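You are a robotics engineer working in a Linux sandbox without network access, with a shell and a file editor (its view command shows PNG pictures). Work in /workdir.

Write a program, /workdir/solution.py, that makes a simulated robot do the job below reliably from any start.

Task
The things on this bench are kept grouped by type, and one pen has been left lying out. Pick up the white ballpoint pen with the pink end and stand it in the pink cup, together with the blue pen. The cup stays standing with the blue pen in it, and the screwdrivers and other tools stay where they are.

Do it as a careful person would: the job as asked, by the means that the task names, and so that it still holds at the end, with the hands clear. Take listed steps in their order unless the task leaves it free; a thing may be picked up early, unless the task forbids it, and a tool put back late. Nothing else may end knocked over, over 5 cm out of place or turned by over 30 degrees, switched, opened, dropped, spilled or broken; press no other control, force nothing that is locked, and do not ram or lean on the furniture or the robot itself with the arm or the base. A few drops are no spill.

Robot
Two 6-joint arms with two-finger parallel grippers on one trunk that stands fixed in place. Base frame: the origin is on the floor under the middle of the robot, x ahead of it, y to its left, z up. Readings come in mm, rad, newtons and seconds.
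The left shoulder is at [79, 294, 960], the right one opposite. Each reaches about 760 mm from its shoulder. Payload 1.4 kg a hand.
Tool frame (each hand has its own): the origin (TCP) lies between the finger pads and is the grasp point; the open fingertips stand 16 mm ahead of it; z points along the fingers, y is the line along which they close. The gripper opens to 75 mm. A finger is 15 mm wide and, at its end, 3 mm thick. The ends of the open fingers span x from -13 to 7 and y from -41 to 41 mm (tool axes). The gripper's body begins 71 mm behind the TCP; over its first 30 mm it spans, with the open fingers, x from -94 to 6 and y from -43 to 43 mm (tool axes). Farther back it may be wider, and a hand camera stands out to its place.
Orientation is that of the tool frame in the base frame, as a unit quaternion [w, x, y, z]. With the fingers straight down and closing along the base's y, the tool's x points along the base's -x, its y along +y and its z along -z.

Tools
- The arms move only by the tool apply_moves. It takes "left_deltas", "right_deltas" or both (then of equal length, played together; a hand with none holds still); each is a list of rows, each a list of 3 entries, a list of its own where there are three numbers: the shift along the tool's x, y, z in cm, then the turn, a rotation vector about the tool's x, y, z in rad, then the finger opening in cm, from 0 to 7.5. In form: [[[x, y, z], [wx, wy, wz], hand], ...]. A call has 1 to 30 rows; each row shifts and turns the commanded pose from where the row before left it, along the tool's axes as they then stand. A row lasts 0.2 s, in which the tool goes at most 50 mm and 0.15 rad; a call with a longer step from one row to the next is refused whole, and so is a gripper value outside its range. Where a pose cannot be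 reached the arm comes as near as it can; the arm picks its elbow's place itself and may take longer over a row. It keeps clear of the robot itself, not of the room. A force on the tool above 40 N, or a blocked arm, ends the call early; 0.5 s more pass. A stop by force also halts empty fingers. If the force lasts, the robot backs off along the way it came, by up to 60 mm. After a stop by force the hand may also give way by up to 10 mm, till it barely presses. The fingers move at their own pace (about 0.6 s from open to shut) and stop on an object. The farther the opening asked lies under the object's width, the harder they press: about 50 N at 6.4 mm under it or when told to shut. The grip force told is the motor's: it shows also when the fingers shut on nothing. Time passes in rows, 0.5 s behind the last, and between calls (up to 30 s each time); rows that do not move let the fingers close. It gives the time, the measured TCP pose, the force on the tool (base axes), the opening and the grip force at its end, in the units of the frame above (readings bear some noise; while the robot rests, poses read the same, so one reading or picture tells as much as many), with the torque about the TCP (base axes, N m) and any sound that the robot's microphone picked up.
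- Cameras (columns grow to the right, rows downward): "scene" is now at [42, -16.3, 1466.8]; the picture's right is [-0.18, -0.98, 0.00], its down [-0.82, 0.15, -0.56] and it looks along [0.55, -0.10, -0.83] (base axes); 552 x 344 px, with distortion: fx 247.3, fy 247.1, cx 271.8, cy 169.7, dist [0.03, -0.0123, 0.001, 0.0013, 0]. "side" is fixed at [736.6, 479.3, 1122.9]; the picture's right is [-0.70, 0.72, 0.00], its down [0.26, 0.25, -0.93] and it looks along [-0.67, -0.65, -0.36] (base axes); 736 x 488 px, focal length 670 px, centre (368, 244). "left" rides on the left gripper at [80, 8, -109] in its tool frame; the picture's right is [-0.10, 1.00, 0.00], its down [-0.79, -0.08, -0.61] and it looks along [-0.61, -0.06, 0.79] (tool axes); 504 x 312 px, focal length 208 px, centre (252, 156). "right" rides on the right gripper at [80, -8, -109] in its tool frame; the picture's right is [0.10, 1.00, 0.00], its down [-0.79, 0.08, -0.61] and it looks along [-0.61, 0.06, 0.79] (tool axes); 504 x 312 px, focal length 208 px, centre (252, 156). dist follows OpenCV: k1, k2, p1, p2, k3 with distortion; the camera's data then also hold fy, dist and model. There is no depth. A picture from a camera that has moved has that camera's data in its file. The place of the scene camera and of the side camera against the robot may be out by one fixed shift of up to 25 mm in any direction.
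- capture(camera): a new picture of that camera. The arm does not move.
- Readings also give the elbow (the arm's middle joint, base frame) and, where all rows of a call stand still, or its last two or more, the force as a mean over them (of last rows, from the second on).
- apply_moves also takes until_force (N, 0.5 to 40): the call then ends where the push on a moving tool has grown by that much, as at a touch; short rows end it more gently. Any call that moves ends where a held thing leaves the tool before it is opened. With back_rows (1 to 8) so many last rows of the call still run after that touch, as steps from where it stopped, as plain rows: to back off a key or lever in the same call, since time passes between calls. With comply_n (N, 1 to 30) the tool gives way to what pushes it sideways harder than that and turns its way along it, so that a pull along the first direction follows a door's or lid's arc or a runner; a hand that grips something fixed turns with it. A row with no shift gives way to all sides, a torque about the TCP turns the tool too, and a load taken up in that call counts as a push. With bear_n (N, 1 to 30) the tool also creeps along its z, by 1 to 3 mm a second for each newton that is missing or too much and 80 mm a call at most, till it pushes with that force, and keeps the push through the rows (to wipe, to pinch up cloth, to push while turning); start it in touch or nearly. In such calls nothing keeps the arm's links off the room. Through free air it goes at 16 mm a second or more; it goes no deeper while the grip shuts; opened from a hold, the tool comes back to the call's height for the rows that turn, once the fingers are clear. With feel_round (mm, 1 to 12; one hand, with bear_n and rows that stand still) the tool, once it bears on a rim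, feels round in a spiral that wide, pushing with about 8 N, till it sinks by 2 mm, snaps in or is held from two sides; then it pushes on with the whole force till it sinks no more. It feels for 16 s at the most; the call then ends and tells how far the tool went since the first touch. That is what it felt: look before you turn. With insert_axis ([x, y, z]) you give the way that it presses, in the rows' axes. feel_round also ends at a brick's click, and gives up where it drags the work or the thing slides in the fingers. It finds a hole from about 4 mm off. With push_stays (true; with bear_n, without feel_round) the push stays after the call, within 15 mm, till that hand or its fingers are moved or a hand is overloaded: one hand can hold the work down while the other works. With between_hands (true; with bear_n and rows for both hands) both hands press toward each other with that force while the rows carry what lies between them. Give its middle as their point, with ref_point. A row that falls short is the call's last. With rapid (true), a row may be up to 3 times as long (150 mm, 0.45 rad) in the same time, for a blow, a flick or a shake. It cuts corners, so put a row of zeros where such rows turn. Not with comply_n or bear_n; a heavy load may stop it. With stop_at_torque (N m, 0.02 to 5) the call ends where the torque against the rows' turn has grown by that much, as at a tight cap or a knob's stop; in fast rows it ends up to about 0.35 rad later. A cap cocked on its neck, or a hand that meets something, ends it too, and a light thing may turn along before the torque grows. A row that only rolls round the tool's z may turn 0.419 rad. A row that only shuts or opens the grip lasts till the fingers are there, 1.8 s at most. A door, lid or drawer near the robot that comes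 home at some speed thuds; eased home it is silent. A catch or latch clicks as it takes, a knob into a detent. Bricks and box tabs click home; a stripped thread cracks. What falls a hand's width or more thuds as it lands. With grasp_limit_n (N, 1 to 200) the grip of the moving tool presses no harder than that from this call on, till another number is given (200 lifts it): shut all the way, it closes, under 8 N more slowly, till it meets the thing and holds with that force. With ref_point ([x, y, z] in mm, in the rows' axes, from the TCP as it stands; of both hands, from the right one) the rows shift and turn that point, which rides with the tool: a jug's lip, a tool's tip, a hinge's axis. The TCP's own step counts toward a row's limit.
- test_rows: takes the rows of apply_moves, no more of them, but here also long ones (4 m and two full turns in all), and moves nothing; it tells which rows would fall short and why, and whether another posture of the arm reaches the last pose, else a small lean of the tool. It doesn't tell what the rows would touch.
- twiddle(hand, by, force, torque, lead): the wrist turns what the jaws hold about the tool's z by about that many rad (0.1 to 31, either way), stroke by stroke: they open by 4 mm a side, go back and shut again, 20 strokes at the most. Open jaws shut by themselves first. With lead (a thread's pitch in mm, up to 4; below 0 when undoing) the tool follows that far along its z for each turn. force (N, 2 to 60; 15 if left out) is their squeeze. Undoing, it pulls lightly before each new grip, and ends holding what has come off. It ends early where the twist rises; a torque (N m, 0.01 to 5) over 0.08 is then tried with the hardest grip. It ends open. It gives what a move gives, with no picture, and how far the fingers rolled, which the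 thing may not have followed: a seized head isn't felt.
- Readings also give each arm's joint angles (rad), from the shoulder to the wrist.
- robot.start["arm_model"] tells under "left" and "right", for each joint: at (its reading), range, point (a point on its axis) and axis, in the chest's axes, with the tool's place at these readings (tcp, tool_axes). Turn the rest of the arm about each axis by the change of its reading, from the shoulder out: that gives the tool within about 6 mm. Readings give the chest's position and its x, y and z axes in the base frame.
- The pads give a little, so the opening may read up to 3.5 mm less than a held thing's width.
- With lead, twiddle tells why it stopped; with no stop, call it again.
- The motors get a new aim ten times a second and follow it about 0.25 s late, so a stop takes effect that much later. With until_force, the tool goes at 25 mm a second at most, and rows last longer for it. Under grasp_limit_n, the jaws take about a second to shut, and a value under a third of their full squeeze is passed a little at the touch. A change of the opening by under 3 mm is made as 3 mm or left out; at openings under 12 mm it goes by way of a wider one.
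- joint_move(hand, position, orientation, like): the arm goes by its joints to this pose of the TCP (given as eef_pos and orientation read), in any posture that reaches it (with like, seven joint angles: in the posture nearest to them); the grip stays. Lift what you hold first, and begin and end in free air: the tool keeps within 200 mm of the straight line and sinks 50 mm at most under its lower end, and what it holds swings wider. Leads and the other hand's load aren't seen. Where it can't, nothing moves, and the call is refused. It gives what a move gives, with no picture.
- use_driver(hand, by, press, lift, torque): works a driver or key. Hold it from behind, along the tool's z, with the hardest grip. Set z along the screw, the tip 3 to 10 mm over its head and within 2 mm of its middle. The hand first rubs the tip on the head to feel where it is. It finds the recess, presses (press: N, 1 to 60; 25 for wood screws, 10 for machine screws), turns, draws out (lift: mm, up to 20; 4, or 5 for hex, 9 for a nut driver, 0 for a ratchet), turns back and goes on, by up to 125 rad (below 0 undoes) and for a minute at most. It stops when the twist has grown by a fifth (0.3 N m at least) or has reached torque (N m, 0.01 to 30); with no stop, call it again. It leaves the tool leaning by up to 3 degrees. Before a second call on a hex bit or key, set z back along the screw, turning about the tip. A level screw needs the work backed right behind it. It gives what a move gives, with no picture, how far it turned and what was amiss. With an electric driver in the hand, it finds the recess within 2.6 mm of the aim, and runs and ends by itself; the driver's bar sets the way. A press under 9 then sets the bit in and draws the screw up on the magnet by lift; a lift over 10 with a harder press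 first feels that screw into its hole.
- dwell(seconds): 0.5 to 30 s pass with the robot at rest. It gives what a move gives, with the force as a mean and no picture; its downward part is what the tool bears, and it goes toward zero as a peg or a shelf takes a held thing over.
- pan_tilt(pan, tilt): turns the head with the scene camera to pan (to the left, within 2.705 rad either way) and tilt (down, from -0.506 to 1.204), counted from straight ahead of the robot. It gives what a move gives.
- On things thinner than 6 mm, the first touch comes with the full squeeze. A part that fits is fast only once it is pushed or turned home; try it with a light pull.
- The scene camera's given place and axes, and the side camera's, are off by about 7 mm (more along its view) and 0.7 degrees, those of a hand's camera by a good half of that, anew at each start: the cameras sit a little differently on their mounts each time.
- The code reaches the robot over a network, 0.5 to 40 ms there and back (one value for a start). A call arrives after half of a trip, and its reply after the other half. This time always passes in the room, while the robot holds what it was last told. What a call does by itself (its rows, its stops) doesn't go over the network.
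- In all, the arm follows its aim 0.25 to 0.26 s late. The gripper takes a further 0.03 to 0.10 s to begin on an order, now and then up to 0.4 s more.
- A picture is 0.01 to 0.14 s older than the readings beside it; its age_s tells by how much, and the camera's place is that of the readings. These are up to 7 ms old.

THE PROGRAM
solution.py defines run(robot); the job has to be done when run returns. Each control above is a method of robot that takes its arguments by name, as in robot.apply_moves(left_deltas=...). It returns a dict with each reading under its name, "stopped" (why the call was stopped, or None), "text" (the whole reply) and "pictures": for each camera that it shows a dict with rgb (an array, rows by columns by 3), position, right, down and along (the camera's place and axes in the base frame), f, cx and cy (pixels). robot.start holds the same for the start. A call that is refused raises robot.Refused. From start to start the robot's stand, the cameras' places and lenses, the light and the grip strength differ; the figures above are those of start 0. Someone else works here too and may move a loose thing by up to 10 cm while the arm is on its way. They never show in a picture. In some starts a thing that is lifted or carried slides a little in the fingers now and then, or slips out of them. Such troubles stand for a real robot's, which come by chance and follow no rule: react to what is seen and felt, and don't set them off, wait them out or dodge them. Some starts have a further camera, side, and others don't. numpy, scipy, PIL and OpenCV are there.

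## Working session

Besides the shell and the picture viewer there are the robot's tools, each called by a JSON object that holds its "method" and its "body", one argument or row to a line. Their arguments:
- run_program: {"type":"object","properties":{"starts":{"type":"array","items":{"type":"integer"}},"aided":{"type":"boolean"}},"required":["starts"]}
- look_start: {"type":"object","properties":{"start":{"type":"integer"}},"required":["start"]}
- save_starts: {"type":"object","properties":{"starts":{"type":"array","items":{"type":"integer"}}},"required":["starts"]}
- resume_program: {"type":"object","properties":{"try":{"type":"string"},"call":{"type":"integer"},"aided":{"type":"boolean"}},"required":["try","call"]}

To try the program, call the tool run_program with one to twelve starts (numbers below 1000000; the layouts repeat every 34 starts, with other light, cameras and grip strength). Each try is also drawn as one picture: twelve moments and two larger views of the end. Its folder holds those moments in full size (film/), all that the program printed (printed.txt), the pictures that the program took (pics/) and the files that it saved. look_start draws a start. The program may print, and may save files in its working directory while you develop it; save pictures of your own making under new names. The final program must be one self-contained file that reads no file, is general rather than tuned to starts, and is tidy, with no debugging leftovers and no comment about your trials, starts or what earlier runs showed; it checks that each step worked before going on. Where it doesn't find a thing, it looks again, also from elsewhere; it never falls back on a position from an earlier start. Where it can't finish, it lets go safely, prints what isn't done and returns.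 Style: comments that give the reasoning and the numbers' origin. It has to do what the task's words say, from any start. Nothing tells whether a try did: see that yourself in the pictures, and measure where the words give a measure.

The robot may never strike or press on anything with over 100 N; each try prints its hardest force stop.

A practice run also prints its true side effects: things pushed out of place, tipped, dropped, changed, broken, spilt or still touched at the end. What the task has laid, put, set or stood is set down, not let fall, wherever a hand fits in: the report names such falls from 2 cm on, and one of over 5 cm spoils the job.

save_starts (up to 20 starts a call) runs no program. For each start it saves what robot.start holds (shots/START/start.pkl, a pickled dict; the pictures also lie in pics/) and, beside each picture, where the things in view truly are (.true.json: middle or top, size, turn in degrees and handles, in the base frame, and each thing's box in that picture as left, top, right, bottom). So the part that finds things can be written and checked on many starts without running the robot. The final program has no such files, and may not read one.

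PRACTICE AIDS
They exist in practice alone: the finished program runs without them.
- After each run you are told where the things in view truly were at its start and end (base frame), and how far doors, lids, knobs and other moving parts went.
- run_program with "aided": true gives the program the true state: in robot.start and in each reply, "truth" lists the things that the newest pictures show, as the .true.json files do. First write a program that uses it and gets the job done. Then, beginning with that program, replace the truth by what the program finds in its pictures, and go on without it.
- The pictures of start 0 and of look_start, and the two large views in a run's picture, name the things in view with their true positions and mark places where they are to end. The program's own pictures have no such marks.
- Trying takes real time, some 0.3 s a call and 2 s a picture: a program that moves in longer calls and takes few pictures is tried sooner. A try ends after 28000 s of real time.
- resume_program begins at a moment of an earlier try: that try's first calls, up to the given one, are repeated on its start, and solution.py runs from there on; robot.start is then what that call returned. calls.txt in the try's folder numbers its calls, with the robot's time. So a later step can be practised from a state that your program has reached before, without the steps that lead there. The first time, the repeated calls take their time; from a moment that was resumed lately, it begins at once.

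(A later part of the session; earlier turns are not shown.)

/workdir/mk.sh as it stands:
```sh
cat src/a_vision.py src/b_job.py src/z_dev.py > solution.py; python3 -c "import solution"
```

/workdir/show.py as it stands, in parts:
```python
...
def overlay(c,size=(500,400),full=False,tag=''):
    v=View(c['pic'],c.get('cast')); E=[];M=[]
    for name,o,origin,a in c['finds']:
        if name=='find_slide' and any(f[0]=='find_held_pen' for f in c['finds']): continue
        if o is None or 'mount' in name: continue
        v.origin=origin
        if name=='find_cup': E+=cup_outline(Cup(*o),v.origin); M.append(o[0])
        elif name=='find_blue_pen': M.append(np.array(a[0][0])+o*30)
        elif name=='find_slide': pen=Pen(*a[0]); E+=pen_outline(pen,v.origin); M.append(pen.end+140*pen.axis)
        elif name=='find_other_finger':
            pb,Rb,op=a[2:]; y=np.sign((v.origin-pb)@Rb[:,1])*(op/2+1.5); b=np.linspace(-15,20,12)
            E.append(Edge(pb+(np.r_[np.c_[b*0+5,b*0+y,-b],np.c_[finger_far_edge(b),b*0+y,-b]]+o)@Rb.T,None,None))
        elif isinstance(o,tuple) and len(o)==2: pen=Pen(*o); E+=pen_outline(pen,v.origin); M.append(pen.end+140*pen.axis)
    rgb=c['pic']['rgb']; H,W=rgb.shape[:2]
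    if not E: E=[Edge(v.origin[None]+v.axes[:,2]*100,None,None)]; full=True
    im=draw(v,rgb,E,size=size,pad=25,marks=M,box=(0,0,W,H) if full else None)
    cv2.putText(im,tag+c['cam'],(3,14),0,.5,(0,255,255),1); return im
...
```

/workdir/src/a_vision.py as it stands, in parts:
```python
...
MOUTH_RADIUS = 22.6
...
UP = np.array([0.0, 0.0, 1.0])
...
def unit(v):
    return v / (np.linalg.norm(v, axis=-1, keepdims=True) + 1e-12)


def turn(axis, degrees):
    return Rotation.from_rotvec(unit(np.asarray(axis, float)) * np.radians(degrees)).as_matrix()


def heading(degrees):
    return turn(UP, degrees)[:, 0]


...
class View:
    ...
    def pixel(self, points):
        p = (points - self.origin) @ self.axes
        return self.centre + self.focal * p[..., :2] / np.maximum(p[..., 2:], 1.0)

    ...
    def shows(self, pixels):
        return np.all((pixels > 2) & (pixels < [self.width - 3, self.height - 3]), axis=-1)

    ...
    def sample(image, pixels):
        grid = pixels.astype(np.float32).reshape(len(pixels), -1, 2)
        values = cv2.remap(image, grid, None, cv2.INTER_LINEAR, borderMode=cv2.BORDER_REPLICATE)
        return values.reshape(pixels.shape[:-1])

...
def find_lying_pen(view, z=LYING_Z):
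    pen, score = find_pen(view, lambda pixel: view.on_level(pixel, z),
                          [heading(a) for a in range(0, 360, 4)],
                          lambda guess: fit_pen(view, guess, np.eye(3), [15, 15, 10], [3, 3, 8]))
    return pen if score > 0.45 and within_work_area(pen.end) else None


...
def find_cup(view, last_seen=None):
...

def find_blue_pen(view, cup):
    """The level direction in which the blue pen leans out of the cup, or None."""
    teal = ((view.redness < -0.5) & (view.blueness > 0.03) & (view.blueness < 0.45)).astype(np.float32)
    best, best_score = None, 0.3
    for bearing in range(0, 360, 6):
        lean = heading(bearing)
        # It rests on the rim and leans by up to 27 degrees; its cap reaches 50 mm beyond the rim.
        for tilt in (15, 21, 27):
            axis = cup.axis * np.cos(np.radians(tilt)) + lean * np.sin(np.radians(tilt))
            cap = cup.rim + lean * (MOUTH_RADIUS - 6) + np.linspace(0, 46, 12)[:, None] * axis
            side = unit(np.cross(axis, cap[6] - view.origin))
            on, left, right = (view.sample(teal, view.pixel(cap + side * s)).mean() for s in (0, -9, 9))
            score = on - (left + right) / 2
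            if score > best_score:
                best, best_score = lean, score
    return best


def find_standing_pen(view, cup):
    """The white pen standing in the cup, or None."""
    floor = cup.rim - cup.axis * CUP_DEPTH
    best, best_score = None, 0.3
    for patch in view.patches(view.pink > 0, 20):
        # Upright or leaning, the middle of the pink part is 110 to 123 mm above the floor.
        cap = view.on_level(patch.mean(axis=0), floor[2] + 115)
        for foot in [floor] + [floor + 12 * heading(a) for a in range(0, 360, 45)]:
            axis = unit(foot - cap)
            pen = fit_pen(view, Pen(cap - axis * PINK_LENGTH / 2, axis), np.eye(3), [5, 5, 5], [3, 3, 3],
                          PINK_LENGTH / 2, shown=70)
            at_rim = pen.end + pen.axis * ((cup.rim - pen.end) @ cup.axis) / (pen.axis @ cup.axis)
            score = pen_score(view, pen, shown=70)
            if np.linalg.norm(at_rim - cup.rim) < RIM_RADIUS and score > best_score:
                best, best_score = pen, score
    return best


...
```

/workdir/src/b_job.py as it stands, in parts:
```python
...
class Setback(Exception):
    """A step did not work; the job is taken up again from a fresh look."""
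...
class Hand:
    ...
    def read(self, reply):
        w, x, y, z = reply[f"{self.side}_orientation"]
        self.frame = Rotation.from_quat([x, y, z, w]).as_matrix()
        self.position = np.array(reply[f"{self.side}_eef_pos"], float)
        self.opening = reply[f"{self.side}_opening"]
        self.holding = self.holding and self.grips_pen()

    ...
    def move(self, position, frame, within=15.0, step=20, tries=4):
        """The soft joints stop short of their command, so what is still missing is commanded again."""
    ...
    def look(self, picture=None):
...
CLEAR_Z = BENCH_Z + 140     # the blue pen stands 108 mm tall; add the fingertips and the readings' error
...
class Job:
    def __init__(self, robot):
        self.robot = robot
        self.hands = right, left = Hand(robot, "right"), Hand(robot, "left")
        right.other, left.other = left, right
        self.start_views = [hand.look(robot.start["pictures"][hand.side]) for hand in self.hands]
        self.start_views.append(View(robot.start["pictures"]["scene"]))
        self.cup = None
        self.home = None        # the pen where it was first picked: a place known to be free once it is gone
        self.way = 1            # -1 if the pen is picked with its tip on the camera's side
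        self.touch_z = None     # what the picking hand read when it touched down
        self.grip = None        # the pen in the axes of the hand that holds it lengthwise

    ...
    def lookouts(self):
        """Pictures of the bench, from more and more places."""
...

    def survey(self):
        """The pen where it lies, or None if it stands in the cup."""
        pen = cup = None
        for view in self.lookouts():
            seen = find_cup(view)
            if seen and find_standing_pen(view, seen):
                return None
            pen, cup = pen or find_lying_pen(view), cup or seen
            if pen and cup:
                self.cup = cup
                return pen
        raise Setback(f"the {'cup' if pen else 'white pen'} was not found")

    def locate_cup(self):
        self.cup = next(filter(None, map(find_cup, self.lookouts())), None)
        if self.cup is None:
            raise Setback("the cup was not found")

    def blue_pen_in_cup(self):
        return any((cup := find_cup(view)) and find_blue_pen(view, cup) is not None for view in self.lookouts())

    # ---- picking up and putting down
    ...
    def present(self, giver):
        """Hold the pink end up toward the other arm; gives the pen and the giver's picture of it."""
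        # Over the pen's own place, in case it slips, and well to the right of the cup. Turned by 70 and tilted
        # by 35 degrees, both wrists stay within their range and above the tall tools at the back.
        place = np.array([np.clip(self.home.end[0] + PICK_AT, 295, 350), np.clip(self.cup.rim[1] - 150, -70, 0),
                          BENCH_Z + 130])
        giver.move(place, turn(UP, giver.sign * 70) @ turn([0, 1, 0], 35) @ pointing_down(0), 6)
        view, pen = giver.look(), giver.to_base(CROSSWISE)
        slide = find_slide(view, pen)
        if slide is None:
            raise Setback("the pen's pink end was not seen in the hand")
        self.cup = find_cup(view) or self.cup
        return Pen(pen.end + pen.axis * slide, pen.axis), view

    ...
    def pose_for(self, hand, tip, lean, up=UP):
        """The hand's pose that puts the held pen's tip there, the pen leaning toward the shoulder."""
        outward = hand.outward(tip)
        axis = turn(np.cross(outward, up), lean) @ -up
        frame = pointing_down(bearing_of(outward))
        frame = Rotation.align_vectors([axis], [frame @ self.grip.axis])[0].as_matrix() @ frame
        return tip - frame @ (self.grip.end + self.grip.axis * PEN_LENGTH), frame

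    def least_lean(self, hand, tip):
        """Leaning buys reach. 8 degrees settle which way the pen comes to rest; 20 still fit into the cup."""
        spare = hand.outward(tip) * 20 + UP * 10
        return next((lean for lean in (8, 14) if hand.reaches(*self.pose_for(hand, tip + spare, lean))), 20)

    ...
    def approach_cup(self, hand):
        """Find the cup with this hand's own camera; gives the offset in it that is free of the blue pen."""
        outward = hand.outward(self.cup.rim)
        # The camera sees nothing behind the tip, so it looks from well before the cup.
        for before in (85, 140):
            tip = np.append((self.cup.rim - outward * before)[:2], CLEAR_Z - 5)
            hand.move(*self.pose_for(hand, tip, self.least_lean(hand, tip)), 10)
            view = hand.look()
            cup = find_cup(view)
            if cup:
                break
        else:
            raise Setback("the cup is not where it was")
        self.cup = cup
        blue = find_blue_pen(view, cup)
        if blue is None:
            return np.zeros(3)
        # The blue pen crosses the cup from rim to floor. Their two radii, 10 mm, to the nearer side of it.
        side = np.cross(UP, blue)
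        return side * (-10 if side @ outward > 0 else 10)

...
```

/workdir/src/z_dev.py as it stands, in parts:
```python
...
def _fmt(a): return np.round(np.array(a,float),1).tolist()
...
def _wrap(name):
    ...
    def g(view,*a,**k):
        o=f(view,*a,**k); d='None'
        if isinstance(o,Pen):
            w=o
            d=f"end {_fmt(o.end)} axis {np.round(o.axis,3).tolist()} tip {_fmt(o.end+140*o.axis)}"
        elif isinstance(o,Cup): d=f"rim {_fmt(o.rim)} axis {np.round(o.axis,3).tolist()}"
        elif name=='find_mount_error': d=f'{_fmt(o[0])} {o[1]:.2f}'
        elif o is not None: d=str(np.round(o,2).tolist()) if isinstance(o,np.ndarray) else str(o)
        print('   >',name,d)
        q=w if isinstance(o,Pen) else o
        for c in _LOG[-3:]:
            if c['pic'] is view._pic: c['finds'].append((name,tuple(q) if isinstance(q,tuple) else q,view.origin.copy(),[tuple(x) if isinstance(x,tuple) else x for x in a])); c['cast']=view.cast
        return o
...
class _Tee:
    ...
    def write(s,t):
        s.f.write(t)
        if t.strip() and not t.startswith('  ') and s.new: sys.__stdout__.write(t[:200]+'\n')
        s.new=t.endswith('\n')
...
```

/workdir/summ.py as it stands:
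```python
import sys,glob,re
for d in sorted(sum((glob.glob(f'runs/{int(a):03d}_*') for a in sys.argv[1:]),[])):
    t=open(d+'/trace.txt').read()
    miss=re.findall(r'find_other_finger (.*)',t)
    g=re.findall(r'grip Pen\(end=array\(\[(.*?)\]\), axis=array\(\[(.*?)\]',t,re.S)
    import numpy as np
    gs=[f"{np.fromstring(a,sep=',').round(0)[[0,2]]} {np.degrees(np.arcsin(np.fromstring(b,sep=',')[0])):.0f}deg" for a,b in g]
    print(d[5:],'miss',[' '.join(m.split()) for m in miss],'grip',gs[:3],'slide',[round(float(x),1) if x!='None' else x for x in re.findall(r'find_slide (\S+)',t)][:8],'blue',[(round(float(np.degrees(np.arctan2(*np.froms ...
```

```bash
cd /workdir; python3 - <<'E'
p='src/a_vision.py'; s=open(p).read()
old=s[s.index('def find_blue_pen'):s.index('def find_standing_pen')]
new='''def find_blue_pen(view, cup):
    """The level direction in which the blue pen leans out of the cup, and how clearly it shows, 0 to 1."""
    # Its cap is greener than the mat, and bluer than the packet of wipes beside the cup.
    teal = ((view.redness < -0.5) & (view.blueness > 0.03) & (view.blueness < 0.45)).astype(np.float32)

    def score(lean, tilt):
        # The pen rests on the rim; its cap, 11 mm thick, reaches 50 mm beyond it.
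        axis = turn(np.cross(UP, lean), tilt) @ cup.axis
        cap = cup.rim + lean * (MOUTH_RADIUS - 6) + np.linspace(0, 46, 12)[:, None] * axis
        side = unit(np.cross(axis, cap[6] - view.origin))
        on, left, right = (view.sample(teal, view.pixel(cap + side * aside)) for aside in (0, -9, 9))
        return np.mean(on * view.shows(view.pixel(cap))) - max(left.mean(), right.mean())

    leans = np.array([heading(bearing) for bearing in range(0, 360, 6)])
    scores = np.array([max(score(lean, tilt) for tilt in (15, 21, 27)) for lean in leans])      # 27 is the most it can
    return unit(leans[scores > scores.max() - 0.05].mean(axis=0)), scores.max()


'''
s=s.replace(old,new); open(p,'w').write(s)
p='src/b_job.py'; s=open(p).read()
s=s.replace('''        self.cup = None
        self.home''','''        self.cup = None
        self.blue, self.blue_score = None, 0.45     # the blue pen's lean; a corner of the mat can score 0.4
        self.home''')
s=s.replace('''    def survey(self):
        """The pen where it lies, or None if it stands in the cup."""
        pen = cup = None
        for view in self.lookouts():
            seen = find_cup(view)
            if seen and find_standing_pen(view, seen):
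                return None
            pen, cup = pen or find_lying_pen(view), cup or seen
            if pen and cup:
                self.cup = cup
                return pen
        raise Setback(f"the {'cup' if pen else 'white pen'} was not found")

    def locate_cup(self):
        self.cup = next(filter(None, map(find_cup, self.lookouts())), None)
        if self.cup is None:
            raise Setback("the cup was not found")

    def blue_pen_in_cup(self):
        return any((cup := find_cup(view)) and find_blue_pen(view, cup) is not None for view in self.lookouts())
''','''    def see_cup(self, view):
        """Note the cup if the picture shows it, and the blue pen's lean if that shows well or better than so far."""
        cup = find_cup(view)
        if cup:
            self.cup = cup
            lean, score = find_blue_pen(view, cup)
            if score > min(self.blue_score, 0.7):
                self.blue, self.blue_score = lean, score
        return cup

    def survey(self):
        """The pen where it lies, or None if it stands in the cup."""
        pen = cup = None
        for view in self.lookouts():
            seen = self.see_cup(view)
            if seen and find_standing_pen(view, seen):
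                return None
            pen, cup = pen or find_lying_pen(view), cup or seen
            if pen and cup:
                return pen
        raise Setback(f"the {'cup' if pen else 'white pen'} was not found")

    def locate_cup(self):
        if not any(self.see_cup(view) for view in self.lookouts()):
            raise Setback("the cup was not found")

    def blue_pen_in_cup(self):
        return any((cup := find_cup(view)) and find_blue_pen(view, cup)[1] > 0.3 for view in self.lookouts())
''')
s=s.replace("        self.cup = find_cup(view) or self.cup\n","        self.see_cup(view)\n")
old=s[s.index("        # The camera sees nothing behind the tip"):s.index("        # The blue pen crosses the cup from rim to floor")]
new='''        # The camera sees nothing behind the tip, so it looks from well before the cup, and past the held pen.
        for before in (85, 140):
            tip = np.append((self.cup.rim - outward * before + np.cross(outward, UP) * hand.sign * 25)[:2], CLEAR_Z - 5)
            hand.move(*self.pose_for(hand, tip, self.least_lean(hand, tip)), 10)
            if self.see_cup(hand.look()):
                break
        else:
            raise Setback("the cup is not where it was")
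        if self.blue is None:
            return np.zeros(3)
'''
s=s.replace(old,new).replace("side = np.cross(UP, blue)","side = np.cross(UP, self.blue)")
open(p,'w').write(s)
p='src/z_dev.py'; s=open(p).read()
s=s.replace("        elif name=='find_mount_error': d=","        elif name in('find_mount_error','find_blue_pen'): d=").replace("f'{_fmt(o[0])} {o[1]:.2f}'","f'{np.round(o[0],2).tolist()} {o[1]:.2f}'")
open(p,'w').write(s)
p='show.py'; s=open(p).read()
s=s.replace("M.append(np.array(a[0][0])+o*30)","M.append(np.array(a[0][0])+np.array(o[0] if len(o)==2 else o)*30)")
open(p,'w').write(s)
p='summ.py'; s=open(p).read()
open(p,'w').write(s)
E
sh mk.sh; python3 -c "import solution"; grep -n "side @ outward" -B3 -A2 src/b_job.py
```

```text
362-            return np.zeros(3)
363-        # The blue pen crosses the cup from rim to floor. Their two radii, 10 mm, to the nearer side of it.
364-        side = np.cross(UP, self.blue)
365:        return side * (-10 if side @ outward > 0 else 10)
366-
367-    def insert(self, hand):
```

{"method": "run_program", "body": {
  "starts": [5,17,18,19,20,21,22,23,24,25],
  "aided": true
}}

```text
start 5: the program ran to its end; ended at 77 s after 82 calls; force stops 0; side effects: none; picture: runs/013_start5/film.png
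truly, at the start (base frame, mm): ballpoint pen middle [301.0, -57.0, 768.0], turned -90.0 degrees; cup top [360.0, 100.0, 764.0], turned -90.0 degrees; gel pen middle [354.0, 113.0, 815.0], turned -96.0 degrees; near holder jaw middle [334.0, 200.0, 776.0], slid to 0.0 (shut -18.0, open 18.0); near clamp screw middle [286.0, 193.0, 772.0], turned to -0.0 degrees (shut -3240.0, open 3240.0); far holder jaw middle [403.0, 208.0, 776.0], slid to 0.0 (shut -18.0, open 18.0); board holder middle [367.0, 215.0, 770.0], turned -83.0 degrees; pen cup middle [360.0, 100.0, 790.0], turned -90.0 degrees; ribbon cable middle [339.0, -133.0, 774.0], turned -99.0 degrees; phone battery middle [344.0, -136.0, 773.0], turned -99.0 degrees; speaker module middle [282.0, -126.0, 771.0], turned -99.0 degrees; far clamp screw middle [452.0, 215.0, 772.0], turned to 0.0 degrees (shut -3240.0, open 3240.0); opened phone middle [351.0, -137.0, 772.0], turned -99.0 degrees; glue tube middle [503.0, -105.0, 867.0], turned -90.0 degrees; repair mat middle [351.0, -124.0, 761.0], turned -88.0 degrees; board cover middle [406.0, -146.0, 779.0], turned -99.0 degrees
truly, at the end (base frame, mm): ballpoint pen middle [343.0, 109.0, 826.0], turned -136.0 degrees; cup top [360.0, 100.0, 764.0], turned -90.0 degrees; temperature down key middle [293.0, -373.0, 868.0], slid to -0.0 (shut 0.0, open 2.0); gel pen middle [354.0, 113.0, 815.0], turned -94.0 degrees; near clamp screw middle [286.0, 193.0, 772.0], turned to -0.0 degrees (shut -3240.0, open 3240.0); temperature up key middle [283.0, -394.0, 868.0], slid to -0.0 (shut 0.0, open 2.0); near holder jaw middle [334.0, 200.0, 776.0], slid to 0.0 (shut -18.0, open 18.0); leg of the blue tweezers middle [286.0, -242.0, 768.0], turned to -0.0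 degrees (shut 0.0, open 4.0); tweezers middle [294.0, -237.0, 768.0], turned -123.0 degrees; air flow dial middle [284.0, -382.0, 834.0], turned to 120.0 degrees (shut 0.0, open 240.0); speaker module middle [282.0, -126.0, 771.0], turned -99.0 degrees; ribbon cable middle [339.0, -133.0, 774.0], turned -99.0 degrees; phone battery middle [344.0, -136.0, 773.0], turned -99.0 degrees; pen cup middle [360.0, 100.0, 790.0], turned -90.0 degrees; board holder middle [367.0, 215.0, 770.0], turned -83.0 degrees; warm preset key middle [270.0, -424.0, 868.0], slid to -0.0 (shut 0.0, open 2.0)
truly, parts that move: near holder jaw slides from -18 (shut) to 18 (open) mm: 0 at the start, 0 to 0 on the way, 0 at the end; near clamp screw turns from -3240 (shut) to 3240 (open) degrees: -0 at the start, -0 to -0 on the way, -0 at the end; far holder jaw slides from -18 (shut) to 18 (open) mm: 0 at the start, 0 to 0 on the way, 0 at the end; far clamp screw turns from -3240 (shut) to 3240 (open) degrees: 0 at the start, 0 to 0 on the way, 0 at the end; temperature down key slides from 0 (shut) to 2 (open) mm: -0 at the start, -0 to -0 on the way, -0 at the end; temperature up key slides from 0 (shut) to 2 (open) mm: -0 at the start, -0 to -0 on the way, -0 at the end; leg of the blue tweezers turns from 0 (shut) to 4 (open) degrees: -0 at the start, -0 to -0 on the way, -0 at the end; air flow dial turns from 0 (shut) to 240 (open) degrees: 120 at the start, 120 to 120 on the way, 120 at the end
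Setback: the pen slid in the fingers.
Done: the white pen stands in the cup with the blue pen.

start 17: the program ran to its end; ended at 62 s after 63 calls; force stops 0; side effects: none; picture: runs/013_start17/film.png
truly, at the start (base frame, mm): ballpoint pen middle [301.0, -57.0, 768.0], turned -90.0 degrees; cup top [360.0, 100.0, 764.0], turned -90.0 degrees; gel pen middle [354.0, 113.0, 815.0], turned -96.0 degrees; near holder jaw middle [334.0, 200.0, 776.0], slid to 0.0 (shut -18.0, open 18.0); pen cup middle [360.0, 100.0, 790.0], turned -90.0 degrees; far holder jaw middle [403.0, 208.0, 776.0], slid to 0.0 (shut -18.0, open 18.0); board holder middle [368.0, 215.0, 770.0], turned -83.0 degrees; near clamp screw middle [286.0, 193.0, 772.0], turned to -0.0 degrees (shut -3240.0, open 3240.0); far clamp screw middle [452.0, 215.0, 772.0], turned to 0.0 degrees (shut -3240.0, open 3240.0); dropper cap middle [448.0, 57.0, 809.0], turned -90.0 degrees; wire offcut middle [431.0, 108.0, 761.0], turned -90.0 degrees; glue remover bottle middle [448.0, 57.0, 779.0], turned -90.0 degrees; dropper cap middle [495.0, 63.0, 811.0], turned -90.0 degrees; foam scrap middle [397.0, 48.0, 761.0], turned -90.0 degrees; ribbon cable middle [339.0, -133.0, 774.0], turned -99.0 degrees; tissue middle [553.0, 168.0, 824.0], its own corners [[500.0, 148.0, 766.0], [471.0, 179.0, 837.0], [601.0, 229.0, 848.0], [638.0, 155.0, 813.0]], 61% lying open
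truly, at the end (base frame, mm): ballpoint pen middle [342.0, 108.0, 826.0], turned 122.0 degrees; cup top [360.0, 100.0, 764.0], turned -90.0 degrees; temperature down key middle [293.0, -373.0, 868.0], slid to -0.0 (shut 0.0, open 2.0); gel pen middle [354.0, 112.0, 815.0], turned -97.0 degrees; near clamp screw middle [286.0, 193.0, 772.0], turned to -0.0 degrees (shut -3240.0, open 3240.0); temperature up key middle [283.0, -395.0, 868.0], slid to -0.0 (shut 0.0, open 2.0); near holder jaw middle [334.0, 200.0, 776.0], slid to 0.0 (shut -18.0, open 18.0); leg of the blue tweezers middle [286.0, -242.0, 768.0], turned to -0.0 degrees (shut 0.0, open 4.0); tweezers middle [294.0, -237.0, 768.0], turned -123.0 degrees; air flow dial middle [283.0, -382.0, 834.0], turned to 120.0 degrees (shut 0.0, open 240.0); speaker module middle [282.0, -126.0, 771.0], turned -99.0 degrees; ribbon cable middle [339.0, -133.0, 774.0], turned -99.0 degrees; phone battery middle [344.0, -136.0, 773.0], turned -99.0 degrees; board holder middle [368.0, 215.0, 770.0], turned -83.0 degrees; warm preset key middle [270.0, -424.0, 868.0], slid to -0.0 (shut 0.0, open 2.0); pen cup middle [360.0, 100.0, 790.0], turned -90.0 degrees
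truly, parts that move: near holder jaw slides from -18 (shut) to 18 (open) mm: 0 at the start, 0 to 0 on the way, 0 at the end; far holder jaw slides from -18 (shut) to 18 (open) mm: 0 at the start, 0 to 0 on the way, 0 at the end; near clamp screw turns from -3240 (shut) to 3240 (open) degrees: -0 at the start, -0 to -0 on the way, -0 at the end; far clamp screw turns from -3240 (shut) to 3240 (open) degrees: 0 at the start, 0 to 0 on the way, 0 at the end; temperature down key slides from 0 (shut) to 2 (open) mm: -0 at the start, -0 to -0 on the way, -0 at the end; temperature up key slides from 0 (shut) to 2 (open) mm: -0 at the start, -0 to -0 on the way, -0 at the end; leg of the blue tweezers turns from 0 (shut) to 4 (open) degrees: -0 at the start, -0 to -0 on the way, -0 at the end; air flow dial turns from 0 (shut) to 240 (open) degrees: 120 at the start, 120 to 120 on the way, 120 at the end
Done: the white pen stands in the cup with the blue pen.

start 18: the program ran to its end; ended at 65 s after 68 calls; force stops 0; side effects: none; picture: runs/013_start18/film.png
truly, at the start (base frame, mm): ballpoint pen middle [301.0, -57.0, 768.0], turned -90.0 degrees; cup top [360.0, 100.0, 764.0], turned -90.0 degrees; cross screwdriver middle [503.0, -168.0, 849.0], turned -90.0 degrees; pentalobe screwdriver middle [502.0, -191.0, 842.0], turned -90.0 degrees; tri-point screwdriver middle [502.0, -213.0, 842.0], turned -90.0 degrees; glue tube middle [503.0, -105.0, 867.0], turned -90.0 degrees; board cover middle [406.0, -146.0, 779.0], turned -99.0 degrees; ribbon cable middle [339.0, -133.0, 774.0], turned -99.0 degrees; phone battery middle [344.0, -136.0, 773.0], turned -99.0 degrees; opened phone middle [351.0, -137.0, 772.0], turned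 -99.0 degrees; six-lobe screwdriver middle [532.0, -170.0, 858.0], turned -90.0 degrees; volume key middle [358.0, -200.0, 764.0], turned -90.0 degrees; stubby screwdriver middle [505.0, -124.0, 820.0], turned -90.0 degrees; repair mat middle [351.0, -124.0, 761.0], turned -88.0 degrees; precision screwdriver middle [376.0, -231.0, 768.0], turned -90.0 degrees; gel pen middle [354.0, 113.0, 815.0], turned -96.0 degrees
truly, at the end (base frame, mm): ballpoint pen middle [342.0, 108.0, 826.0], turned 179.0 degrees; cup top [360.0, 100.0, 764.0], turned -90.0 degrees; temperature down key middle [293.0, -373.0, 868.0], slid to -0.0 (shut 0.0, open 2.0); temperature up key middle [283.0, -395.0, 868.0], slid to -0.0 (shut 0.0, open 2.0); gel pen middle [355.0, 112.0, 814.0], turned -96.0 degrees; near clamp screw middle [286.0, 193.0, 772.0], turned to -0.0 degrees (shut -3240.0, open 3240.0); near holder jaw middle [334.0, 200.0, 776.0], slid to 0.0 (shut -18.0, open 18.0); leg of the blue tweezers middle [286.0, -242.0, 768.0], turned to -0.0 degrees (shut 0.0, open 4.0); air flow dial middle [283.0, -382.0, 834.0], turned to 120.0 degrees (shut 0.0, open 240.0); tweezers middle [294.0, -237.0, 768.0], turned -123.0 degrees; speaker module middle [282.0, -126.0, 771.0], turned -99.0 degrees; ribbon cable middle [339.0, -133.0, 774.0], turned -99.0 degrees; phone battery middle [344.0, -136.0, 773.0], turned -99.0 degrees; warm preset key middle [270.0, -424.0, 868.0], slid to -0.0 (shut 0.0, open 2.0); precision screwdriver middle [376.0, -231.0, 768.0], turned -90.0 degrees; volume key middle [358.0, -200.0, 764.0], turned -90.0 degrees
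truly, parts that move: temperature down key slides from 0 (shut) to 2 (open) mm: -0 at the start, -0 to -0 on the way, -0 at the end; near clamp screw turns from -3240 (shut) to 3240 (open) degrees: -0 at the start, -0 to -0 on the way, -0 at the end; near holder jaw slides from -18 (shut) to 18 (open) mm: 0 at the start, 0 to 0 on the way, 0 at the end; temperature up key slides from 0 (shut) to 2 (open) mm: -0 at the start, -0 to -0 on the way, -0 at the end; leg of the blue tweezers turns from 0 (shut) to 4 (open) degrees: -0 at the start, -0 to -0 on the way, -0 at the end; air flow dial turns from 0 (shut) to 240 (open) degrees: 120 at the start, 120 to 120 on the way, 120 at the end; far holder jaw slides from -18 (shut) to 18 (open) mm: 0 at the start, 0 to 0 on the way, 0 at the end; warm preset key slides from 0 (shut) to 2 (open) mm: -0 at the start, -0 to -0 on the way, -0 at the end
Done: the white pen stands in the cup with the blue pen.

start 19: the program ran to its end; ended at 92 s after 98 calls; force stops 0; side effects: none; picture: runs/013_start19/film.png
truly, at the start (base frame, mm): ballpoint pen middle [301.0, -57.0, 768.0], turned -90.0 degrees; cup top [360.0, 100.0, 764.0], turned -90.0 degrees; ribbon cable middle [339.0, -133.0, 774.0], turned -99.0 degrees; phone battery middle [344.0, -136.0, 773.0], turned -99.0 degrees; speaker module middle [282.0, -126.0, 771.0], turned -99.0 degrees; opened phone middle [351.0, -137.0, 772.0], turned -99.0 degrees; repair mat middle [351.0, -124.0, 761.0], turned -88.0 degrees; board cover middle [406.0, -146.0, 779.0], turned -99.0 degrees; volume key middle [358.0, -200.0, 764.0], turned -90.0 degrees; leg of the blue tweezers middle [286.0, -242.0, 768.0], turned to -0.0 degrees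 (shut 0.0, open 4.0); precision screwdriver middle [376.0, -231.0, 768.0], turned -90.0 degrees; tweezers middle [294.0, -237.0, 768.0], turned -123.0 degrees; cross screwdriver middle [503.0, -168.0, 849.0], turned -90.0 degrees; gel pen middle [354.0, 113.0, 815.0], turned -96.0 degrees; glue tube middle [503.0, -105.0, 867.0], turned -90.0 degrees; phone back cover middle [412.0, -94.0, 767.0], turned -87.0 degrees
truly, at the end (base frame, mm): ballpoint pen middle [343.0, 109.0, 826.0], turned -138.0 degrees; cup top [360.0, 100.0, 764.0], turned -90.0 degrees; temperature down key middle [293.0, -373.0, 868.0], slid to -0.0 (shut 0.0, open 2.0); gel pen middle [354.0, 113.0, 815.0], turned -98.0 degrees; temperature up key middle [283.0, -395.0, 868.0], slid to -0.0 (shut 0.0, open 2.0); near clamp screw middle [286.0, 193.0, 772.0], turned to -0.0 degrees (shut -3240.0, open 3240.0); near holder jaw middle [334.0, 200.0, 776.0], slid to 0.0 (shut -18.0, open 18.0); leg of the blue tweezers middle [286.0, -242.0, 768.0], turned to -0.0 degrees (shut 0.0, open 4.0); air flow dial middle [283.0, -382.0, 834.0], turned to 120.0 degrees (shut 0.0, open 240.0); tweezers middle [294.0, -237.0, 768.0], turned -123.0 degrees; speaker module middle [282.0, -126.0, 771.0], turned -99.0 degrees; warm preset key middle [270.0, -424.0, 868.0], slid to -0.0 (shut 0.0, open 2.0); ribbon cable middle [339.0, -134.0, 774.0], turned -99.0 degrees; phone battery middle [344.0, -136.0, 773.0], turned -99.0 degrees; precision screwdriver middle [376.0, -231.0, 768.0], turned -90.0 degrees; volume key middle [358.0, -200.0, 764.0], turned -90.0 degrees
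truly, parts that move: leg of the blue tweezers turns from 0 (shut) to 4 (open) degrees: -0 at the start, -0 to -0 on the way, -0 at the end; temperature down key slides from 0 (shut) to 2 (open) mm: -0 at the start, -0 to -0 on the way, -0 at the end; air flow dial turns from 0 (shut) to 240 (open) degrees: 120 at the start, 120 to 120 on the way, 120 at the end; near clamp screw turns from -3240 (shut) to 3240 (open) degrees: -0 at the start, -0 to -0 on the way, -0 at the end; near holder jaw slides from -18 (shut) to 18 (open) mm: 0 at the start, 0 to 0 on the way, 0 at the end; temperature up key slides from 0 (shut) to 2 (open) mm: -0 at the start, -0 to -0 on the way, -0 at the end; warm preset key slides from 0 (shut) to 2 (open) mm: -0 at the start, -0 to -0 on the way, -0 at the end; pump dish slides from 0 (shut) to 7 (open) mm: -0 at the start, -0 to -0 on the way, -0 at the end
Setback: the right fingers shut to 0.0 mm, not on the pen.
Done: the white pen stands in the cup with the blue pen.

start 20: the program ran to its end; ended at 66 s after 66 calls; force stops 0; side effects: none; picture: runs/013_start20/film.png
truly, at the start (base frame, mm): ballpoint pen middle [301.0, -57.0, 768.0], turned -90.0 degrees; cup top [360.0, 100.0, 764.0], turned -90.0 degrees; gel pen middle [354.0, 113.0, 815.0], turned -96.0 degrees; pen cup middle [360.0, 100.0, 790.0], turned -90.0 degrees; ribbon cable middle [339.0, -133.0, 774.0], turned -99.0 degrees; phone battery middle [344.0, -136.0, 773.0], turned -99.0 degrees; speaker module middle [282.0, -126.0, 771.0], turned -99.0 degrees; opened phone middle [351.0, -137.0, 772.0], turned -99.0 degrees; near holder jaw middle [334.0, 200.0, 776.0], slid to 0.0 (shut -18.0, open 18.0); near clamp screw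 middle [286.0, 193.0, 772.0], turned to -0.0 degrees (shut -3240.0, open 3240.0); repair mat middle [351.0, -124.0, 761.0], turned -88.0 degrees; board cover middle [406.0, -146.0, 779.0], turned -99.0 degrees; glue tube middle [503.0, -105.0, 867.0], turned -90.0 degrees; phone back cover middle [412.0, -94.0, 767.0], turned -87.0 degrees; sim tray middle [415.0, -71.0, 765.0], turned -104.0 degrees; board holder middle [368.0, 215.0, 770.0], turned -83.0 degrees
truly, at the end (base frame, mm): ballpoint pen middle [343.0, 109.0, 826.0], turned 129.0 degrees; cup top [360.0, 100.0, 764.0], turned -90.0 degrees; temperature down key middle [293.0, -373.0, 868.0], slid to -0.0 (shut 0.0, open 2.0); gel pen middle [355.0, 113.0, 815.0], turned -95.0 degrees; temperature up key middle [283.0, -395.0, 868.0], slid to -0.0 (shut 0.0, open 2.0); near clamp screw middle [286.0, 193.0, 772.0], turned to -0.0 degrees (shut -3240.0, open 3240.0); near holder jaw middle [334.0, 200.0, 776.0], slid to 0.0 (shut -18.0, open 18.0); leg of the blue tweezers middle [286.0, -242.0, 768.0], turned to -0.0 degrees (shut 0.0, open 4.0); tweezers middle [294.0, -237.0, 768.0], turned -123.0 degrees; air flow dial middle [283.0, -382.0, 834.0], turned to 120.0 degrees (shut 0.0, open 240.0); speaker module middle [282.0, -126.0, 771.0], turned -99.0 degrees; ribbon cable middle [339.0, -133.0, 774.0], turned -99.0 degrees; phone battery middle [344.0, -136.0, 773.0], turned -99.0 degrees; warm preset key middle [270.0, -424.0, 868.0], slid to -0.0 (shut 0.0, open 2.0); precision screwdriver middle [376.0, -231.0, 768.0], turned -90.0 degrees; opened phone middle [351.0, -137.0, 772.0], turned -99.0 degrees
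truly, parts that move: near holder jaw slides from -18 (shut) to 18 (open) mm: 0 at the start, 0 to 0 on the way, 0 at the end; near clamp screw turns from -3240 (shut) to 3240 (open) degrees: -0 at the start, -0 to -0 on the way, -0 at the end; far holder jaw slides from -18 (shut) to 18 (open) mm: 0 at the start, 0 to 0 on the way, 0 at the end; temperature down key slides from 0 (shut) to 2 (open) mm: -0 at the start, -0 to -0 on the way, -0 at the end; temperature up key slides from 0 (shut) to 2 (open) mm: -0 at the start, -0 to -0 on the way, -0 at the end; leg of the blue tweezers turns from 0 (shut) to 4 (open) degrees: -0 at the start, -0 to -0 on the way, -0 at the end; air flow dial turns from 0 (shut) to 240 (open) degrees: 120 at the start, 120 to 120 on the way, 120 at the end; warm preset key slides from 0 (shut) to 2 (open) mm: -0 at the start, -0 to -0 on the way, -0 at the end
Done: the white pen stands in the cup with the blue pen.

start 21: the program ran to its end; ended at 64 s after 66 calls; force stops 0; side effects: none; picture: runs/013_start21/film.png
truly, at the start (base frame, mm): ballpoint pen middle [301.0, -57.0, 768.0], turned -90.0 degrees; cup top [360.0, 100.0, 764.0], turned -90.0 degrees; gel pen middle [354.0, 113.0, 815.0], turned -96.0 degrees; pen cup middle [360.0, 100.0, 790.0], turned -90.0 degrees; near clamp screw middle [286.0, 193.0, 772.0], turned to -0.0 degrees (shut -3240.0, open 3240.0); near holder jaw middle [334.0, 200.0, 776.0], slid to 0.0 (shut -18.0, open 18.0); ribbon cable middle [339.0, -133.0, 774.0], turned -99.0 degrees; board holder middle [368.0, 215.0, 770.0], turned -83.0 degrees; phone battery middle [344.0, -136.0, 773.0], turned -99.0 degrees; far holder jaw middle [403.0, 208.0, 776.0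], slid to 0.0 (shut -18.0, open 18.0); speaker module middle [282.0, -126.0, 771.0], turned -99.0 degrees; opened phone middle [351.0, -137.0, 772.0], turned -99.0 degrees; glue tube middle [503.0, -105.0, 867.0], turned -90.0 degrees; repair mat middle [351.0, -124.0, 761.0], turned -88.0 degrees; board cover middle [406.0, -146.0, 779.0], turned -99.0 degrees; cross screwdriver middle [503.0, -168.0, 849.0], turned -90.0 degrees
truly, at the end (base frame, mm): ballpoint pen middle [341.0, 105.0, 826.0], turned 160.0 degrees; cup top [360.0, 100.0, 764.0], turned -90.0 degrees; temperature down key middle [293.0, -373.0, 868.0], slid to -0.0 (shut 0.0, open 2.0); gel pen middle [354.0, 113.0, 815.0], turned -96.0 degrees; near clamp screw middle [286.0, 193.0, 772.0], turned to -0.0 degrees (shut -3240.0, open 3240.0); temperature up key middle [283.0, -395.0, 868.0], slid to -0.0 (shut 0.0, open 2.0); near holder jaw middle [334.0, 200.0, 776.0], slid to 0.0 (shut -18.0, open 18.0); leg of the blue tweezers middle [286.0, -242.0, 768.0], turned to -0.0 degrees (shut 0.0, open 4.0); tweezers middle [294.0, -237.0, 768.0], turned -123.0 degrees; air flow dial middle [283.0, -382.0, 834.0], turned to 120.0 degrees (shut 0.0, open 240.0); speaker module middle [282.0, -126.0, 771.0], turned -99.0 degrees; ribbon cable middle [339.0, -134.0, 774.0], turned -99.0 degrees; phone battery middle [344.0, -136.0, 773.0], turned -99.0 degrees; precision screwdriver middle [376.0, -231.0, 768.0], turned -90.0 degrees; board holder middle [368.0, 215.0, 770.0], turned -83.0 degrees; warm preset key middle [270.0, -424.0, 868.0], slid to -0.0 (shut 0.0, open 2.0)
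truly, parts that move: near clamp screw turns from -3240 (shut) to 3240 (open) degrees: -0 at the start, -0 to -0 on the way, -0 at the end; near holder jaw slides from -18 (shut) to 18 (open) mm: 0 at the start, 0 to 0 on the way, 0 at the end; far holder jaw slides from -18 (shut) to 18 (open) mm: 0 at the start, 0 to 0 on the way, 0 at the end; temperature down key slides from 0 (shut) to 2 (open) mm: -0 at the start, -0 to -0 on the way, -0 at the end; leg of the blue tweezers turns from 0 (shut) to 4 (open) degrees: -0 at the start, -0 to -0 on the way, -0 at the end; air flow dial turns from 0 (shut) to 240 (open) degrees: 120 at the start, 120 to 120 on the way, 120 at the end; pump dish slides from 0 (shut) to 7 (open) mm: -0 at the start, -0 to -0 on the way, -0 at the end; temperature up key slides from 0 (shut) to 2 (open) mm: -0 at the start, -0 to -0 on the way, -0 at the end
Done: the white pen stands in the cup with the blue pen.

start 22: the program ran to its end; ended at 64 s after 65 calls; force stops 0; side effects: none; picture: runs/013_start22/film.png
truly, at the start (base frame, mm): ballpoint pen middle [301.0, -57.0, 768.0], turned -90.0 degrees; cup top [360.0, 100.0, 764.0], turned -90.0 degrees; gel pen middle [354.0, 113.0, 815.0], turned -96.0 degrees; pen cup middle [360.0, 100.0, 790.0], turned -90.0 degrees; near clamp screw middle [286.0, 193.0, 772.0], turned to -0.0 degrees (shut -3240.0, open 3240.0); near holder jaw middle [334.0, 200.0, 776.0], slid to 0.0 (shut -18.0, open 18.0); board holder middle [368.0, 215.0, 770.0], turned -83.0 degrees; far holder jaw middle [403.0, 208.0, 776.0], slid to 0.0 (shut -18.0, open 18.0); dropper cap middle [448.0, 57.0, 809.0], turned -90.0 degrees; ribbon cable middle [339.0, -133.0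, 774.0], turned -99.0 degrees; phone battery middle [344.0, -136.0, 773.0], turned -99.0 degrees; speaker module middle [282.0, -126.0, 771.0], turned -99.0 degrees; opened phone middle [351.0, -137.0, 772.0], turned -99.0 degrees; glue remover bottle middle [448.0, 57.0, 779.0], turned -90.0 degrees; glue tube middle [503.0, -105.0, 867.0], turned -90.0 degrees; cross screwdriver middle [503.0, -168.0, 849.0], turned -90.0 degrees
truly, at the end (base frame, mm): ballpoint pen middle [342.0, 107.0, 826.0], turned 120.0 degrees; cup top [360.0, 100.0, 764.0], turned -90.0 degrees; temperature down key middle [293.0, -373.0, 868.0], slid to -0.0 (shut 0.0, open 2.0); gel pen middle [354.0, 112.0, 815.0], turned -98.0 degrees; temperature up key middle [283.0, -395.0, 868.0], slid to -0.0 (shut 0.0, open 2.0); near clamp screw middle [286.0, 193.0, 772.0], turned to -0.0 degrees (shut -3240.0, open 3240.0); near holder jaw middle [334.0, 200.0, 776.0], slid to 0.0 (shut -18.0, open 18.0); leg of the blue tweezers middle [286.0, -242.0, 768.0], turned to -0.0 degrees (shut 0.0, open 4.0); air flow dial middle [283.0, -382.0, 834.0], turned to 120.0 degrees (shut 0.0, open 240.0); tweezers middle [294.0, -237.0, 768.0], turned -123.0 degrees; speaker module middle [282.0, -126.0, 771.0], turned -99.0 degrees; ribbon cable middle [339.0, -134.0, 774.0], turned -99.0 degrees; warm preset key middle [270.0, -424.0, 868.0], slid to -0.0 (shut 0.0, open 2.0); phone battery middle [344.0, -136.0, 773.0], turned -99.0 degrees; precision screwdriver middle [376.0, -231.0, 768.0], turned -90.0 degrees; pen cup middle [360.0, 100.0, 790.0], turned -90.0 degrees
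truly, parts that move: near clamp screw turns from -3240 (shut) to 3240 (open) degrees: -0 at the start, -0 to -0 on the way, -0 at the end; near holder jaw slides from -18 (shut) to 18 (open) mm: 0 at the start, 0 to 0 on the way, 0 at the end; far holder jaw slides from -18 (shut) to 18 (open) mm: 0 at the start, 0 to 0 on the way, 0 at the end; temperature down key slides from 0 (shut) to 2 (open) mm: -0 at the start, -0 to -0 on the way, -0 at the end; temperature up key slides from 0 (shut) to 2 (open) mm: -0 at the start, -0 to -0 on the way, -0 at the end; leg of the blue tweezers turns from 0 (shut) to 4 (open) degrees: -0 at the start, -0 to -0 on the way, -0 at the end; air flow dial turns from 0 (shut) to 240 (open) degrees: 120 at the start, 120 to 120 on the way, 120 at the end; pump dish slides from 0 (shut) to 7 (open) mm: -0 at the start, -0 to -0 on the way, -0 at the end
Done: the white pen stands in the cup with the blue pen.

start 23: the program ran to its end; ended at 62 s after 62 calls; force stops 0; side effects: none; picture: runs/013_start23/film.png
truly, at the start (base frame, mm): ballpoint pen middle [301.0, -57.0, 768.0], turned -90.0 degrees; cup top [360.0, 100.0, 764.0], turned -90.0 degrees; gel pen middle [354.0, 113.0, 815.0], turned -96.0 degrees; ribbon cable middle [339.0, -133.0, 774.0], turned -99.0 degrees; phone battery middle [344.0, -136.0, 773.0], turned -99.0 degrees; speaker module middle [282.0, -126.0, 771.0], turned -99.0 degrees; opened phone middle [351.0, -137.0, 772.0], turned -99.0 degrees; glue tube middle [503.0, -105.0, 867.0], turned -90.0 degrees; cross screwdriver middle [503.0, -168.0, 849.0], turned -90.0 degrees; board cover middle [406.0, -146.0, 779.0], turned -99.0 degrees; pentalobe screwdriver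 middle [502.0, -191.0, 842.0], turned -90.0 degrees; repair mat middle [351.0, -124.0, 761.0], turned -88.0 degrees; pen cup middle [360.0, 100.0, 790.0], turned -90.0 degrees; tri-point screwdriver middle [502.0, -213.0, 842.0], turned -90.0 degrees; leg of the blue tweezers middle [286.0, -242.0, 768.0], turned to -0.0 degrees (shut 0.0, open 4.0); near clamp screw middle [286.0, 193.0, 772.0], turned to -0.0 degrees (shut -3240.0, open 3240.0)
truly, at the end (base frame, mm): ballpoint pen middle [343.0, 109.0, 826.0], turned 137.0 degrees; cup top [360.0, 100.0, 764.0], turned -90.0 degrees; temperature down key middle [293.0, -373.0, 868.0], slid to -0.0 (shut 0.0, open 2.0); temperature up key middle [283.0, -395.0, 868.0], slid to -0.0 (shut 0.0, open 2.0); gel pen middle [355.0, 113.0, 815.0], turned -94.0 degrees; near clamp screw middle [286.0, 193.0, 772.0], turned to -0.0 degrees (shut -3240.0, open 3240.0); air flow dial middle [283.0, -382.0, 834.0], turned to 120.0 degrees (shut 0.0, open 240.0); leg of the blue tweezers middle [286.0, -242.0, 768.0], turned to -0.0 degrees (shut 0.0, open 4.0); tweezers middle [294.0, -237.0, 768.0], turned -123.0 degrees; near holder jaw middle [334.0, 200.0, 776.0], slid to 0.0 (shut -18.0, open 18.0); warm preset key middle [270.0, -424.0, 868.0], slid to -0.0 (shut 0.0, open 2.0); speaker module middle [282.0, -126.0, 771.0], turned -99.0 degrees; ribbon cable middle [339.0, -134.0, 774.0], turned -99.0 degrees; phone battery middle [344.0, -136.0, 773.0], turned -99.0 degrees; precision screwdriver middle [376.0, -231.0, 768.0], turned -90.0 degrees; opened phone middle [351.0, -137.0, 772.0], turned -99.0 degrees
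truly, parts that move: leg of the blue tweezers turns from 0 (shut) to 4 (open) degrees: -0 at the start, -0 to -0 on the way, -0 at the end; near clamp screw turns from -3240 (shut) to 3240 (open) degrees: -0 at the start, -0 to -0 on the way, -0 at the end; temperature down key slides from 0 (shut) to 2 (open) mm: -0 at the start, -0 to -0 on the way, -0 at the end; temperature up key slides from 0 (shut) to 2 (open) mm: -0 at the start, -0 to -0 on the way, -0 at the end; air flow dial turns from 0 (shut) to 240 (open) degrees: 120 at the start, 120 to 120 on the way, 120 at the end; near holder jaw slides from -18 (shut) to 18 (open) mm: 0 at the start, 0 to 0 on the way, 0 at the end; pump dish slides from 0 (shut) to 7 (open) mm: -0 at the start, -0 to -0 on the way, -0 at the end; far holder jaw slides from -18 (shut) to 18 (open) mm: 0 at the start, 0 to 0 on the way, 0 at the end
Done: the white pen stands in the cup with the blue pen.

start 24: the program ran to its end; ended at 63 s after 65 calls; force stops 0; side effects: none; picture: runs/013_start24/film.png
truly, at the start (base frame, mm): ballpoint pen middle [301.0, -57.0, 768.0], turned -90.0 degrees; cup top [360.0, 100.0, 764.0], turned -90.0 degrees; gel pen middle [354.0, 113.0, 815.0], turned -96.0 degrees; far holder jaw middle [403.0, 208.0, 776.0], slid to 0.0 (shut -18.0, open 18.0); near holder jaw middle [334.0, 200.0, 776.0], slid to 0.0 (shut -18.0, open 18.0); board holder middle [368.0, 215.0, 770.0], turned -83.0 degrees; ribbon cable middle [339.0, -133.0, 774.0], turned -99.0 degrees; phone battery middle [344.0, -136.0, 773.0], turned -99.0 degrees; speaker module middle [282.0, -126.0, 771.0], turned -99.0 degrees; opened phone middle [351.0, -137.0, 772.0], turned -99.0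 degrees; far clamp screw middle [452.0, 215.0, 772.0], turned to 0.0 degrees (shut -3240.0, open 3240.0); repair mat middle [351.0, -124.0, 761.0], turned -88.0 degrees; near clamp screw middle [286.0, 193.0, 772.0], turned to -0.0 degrees (shut -3240.0, open 3240.0); glue tube middle [503.0, -105.0, 867.0], turned -90.0 degrees; pen cup middle [360.0, 100.0, 790.0], turned -90.0 degrees; board cover middle [406.0, -146.0, 779.0], turned -99.0 degrees
truly, at the end (base frame, mm): ballpoint pen middle [342.0, 107.0, 826.0], turned 118.0 degrees; cup top [360.0, 100.0, 764.0], turned -90.0 degrees; temperature down key middle [293.0, -373.0, 868.0], slid to -0.0 (shut 0.0, open 2.0); gel pen middle [354.0, 112.0, 815.0], turned -99.0 degrees; temperature up key middle [283.0, -395.0, 868.0], slid to -0.0 (shut 0.0, open 2.0); near clamp screw middle [286.0, 193.0, 772.0], turned to -0.0 degrees (shut -3240.0, open 3240.0); near holder jaw middle [334.0, 200.0, 776.0], slid to 0.0 (shut -18.0, open 18.0); leg of the blue tweezers middle [286.0, -242.0, 768.0], turned to -0.0 degrees (shut 0.0, open 4.0); tweezers middle [294.0, -237.0, 768.0], turned -123.0 degrees; air flow dial middle [283.0, -382.0, 834.0], turned to 120.0 degrees (shut 0.0, open 240.0); speaker module middle [282.0, -126.0, 771.0], turned -99.0 degrees; ribbon cable middle [339.0, -133.0, 774.0], turned -99.0 degrees; phone battery middle [344.0, -136.0, 773.0], turned -99.0 degrees; warm preset key middle [270.0, -424.0, 868.0], slid to -0.0 (shut 0.0, open 2.0); board holder middle [368.0, 215.0, 770.0], turned -83.0 degrees; precision screwdriver middle [376.0, -231.0, 768.0], turned -90.0 degrees
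truly, parts that move: far holder jaw slides from -18 (shut) to 18 (open) mm: 0 at the start, 0 to 0 on the way, 0 at the end; near holder jaw slides from -18 (shut) to 18 (open) mm: 0 at the start, 0 to 0 on the way, 0 at the end; far clamp screw turns from -3240 (shut) to 3240 (open) degrees: 0 at the start, 0 to 0 on the way, 0 at the end; near clamp screw turns from -3240 (shut) to 3240 (open) degrees: -0 at the start, -0 to -0 on the way, -0 at the end; parts box lid turns from 0 (shut) to 175 (open) degrees: -0 at the start, -0 to -0 on the way, -0 at the end; leg of the blue tweezers turns from 0 (shut) to 4 (open) degrees: -0 at the start, -0 to -0 on the way, -0 at the end; air flow dial turns from 0 (shut) to 240 (open) degrees: 120 at the start, 120 to 120 on the way, 120 at the end; pump dish slides from 0 (shut) to 7 (open) mm: -0 at the start, -0 to -0 on the way, -0 at the end
Done: the white pen stands in the cup with the blue pen.

start 25: the program ran to its end; ended at 62 s after 64 calls; force stops 0; side effects: none; picture: runs/013_start25/film.png
truly, at the start (base frame, mm): ballpoint pen middle [301.0, -57.0, 768.0], turned -90.0 degrees; cup top [360.0, 100.0, 764.0], turned -90.0 degrees; gel pen middle [354.0, 113.0, 815.0], turned -96.0 degrees; ribbon cable middle [339.0, -133.0, 774.0], turned -99.0 degrees; speaker module middle [282.0, -126.0, 771.0], turned -99.0 degrees; phone battery middle [344.0, -136.0, 773.0], turned -99.0 degrees; opened phone middle [351.0, -137.0, 772.0], turned -99.0 degrees; repair mat middle [351.0, -124.0, 761.0], turned -88.0 degrees; pen cup middle [360.0, 100.0, 790.0], turned -90.0 degrees; board cover middle [406.0, -146.0, 779.0], turned -99.0 degrees; leg of the blue tweezers middle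 [286.0, -242.0, 768.0], turned to -0.0 degrees (shut 0.0, open 4.0); near holder jaw middle [334.0, 200.0, 776.0], slid to 0.0 (shut -18.0, open 18.0); near clamp screw middle [286.0, 193.0, 772.0], turned to -0.0 degrees (shut -3240.0, open 3240.0); phone back cover middle [412.0, -94.0, 767.0], turned -87.0 degrees; glue tube middle [503.0, -105.0, 867.0], turned -90.0 degrees; precision screwdriver middle [376.0, -231.0, 768.0], turned -90.0 degrees
truly, at the end (base frame, mm): ballpoint pen middle [342.0, 106.0, 826.0], turned -137.0 degrees; cup top [360.0, 100.0, 764.0], turned -90.0 degrees; temperature down key middle [293.0, -373.0, 868.0], slid to -0.0 (shut 0.0, open 2.0); gel pen middle [354.0, 112.0, 815.0], turned -98.0 degrees; near clamp screw middle [286.0, 193.0, 772.0], turned to -0.0 degrees (shut -3240.0, open 3240.0); temperature up key middle [283.0, -395.0, 868.0], slid to -0.0 (shut 0.0, open 2.0); near holder jaw middle [334.0, 200.0, 776.0], slid to 0.0 (shut -18.0, open 18.0); leg of the blue tweezers middle [286.0, -242.0, 768.0], turned to -0.0 degrees (shut 0.0, open 4.0); tweezers middle [294.0, -237.0, 768.0], turned -123.0 degrees; air flow dial middle [283.0, -382.0, 834.0], turned to 120.0 degrees (shut 0.0, open 240.0); speaker module middle [282.0, -126.0, 771.0], turned -99.0 degrees; ribbon cable middle [339.0, -133.0, 774.0], turned -99.0 degrees; phone battery middle [344.0, -136.0, 773.0], turned -99.0 degrees; warm preset key middle [270.0, -424.0, 868.0], slid to -0.0 (shut 0.0, open 2.0); precision screwdriver middle [376.0, -231.0, 768.0], turned -90.0 degrees; pen cup middle [360.0, 100.0, 790.0], turned -90.0 degrees
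truly, parts that move: leg of the blue tweezers turns from 0 (shut) to 4 (open) degrees: -0 at the start, -0 to -0 on the way, -0 at the end; near holder jaw slides from -18 (shut) to 18 (open) mm: 0 at the start, 0 to 0 on the way, 0 at the end; near clamp screw turns from -3240 (shut) to 3240 (open) degrees: -0 at the start, -0 to -0 on the way, -0 at the end; temperature down key slides from 0 (shut) to 2 (open) mm: -0 at the start, -0 to -0 on the way, -0 at the end; temperature up key slides from 0 (shut) to 2 (open) mm: -0 at the start, -0 to -0 on the way, -0 at the end; far holder jaw slides from -18 (shut) to 18 (open) mm: 0 at the start, 0 to 0 on the way, 0 at the end; air flow dial turns from 0 (shut) to 240 (open) degrees: 120 at the start, 120 to 120 on the way, 120 at the end; warm preset key slides from 0 (shut) to 2 (open) mm: -0 at the start, -0 to -0 on the way, -0 at the end
Done: the white pen stands in the cup with the blue pen.
```

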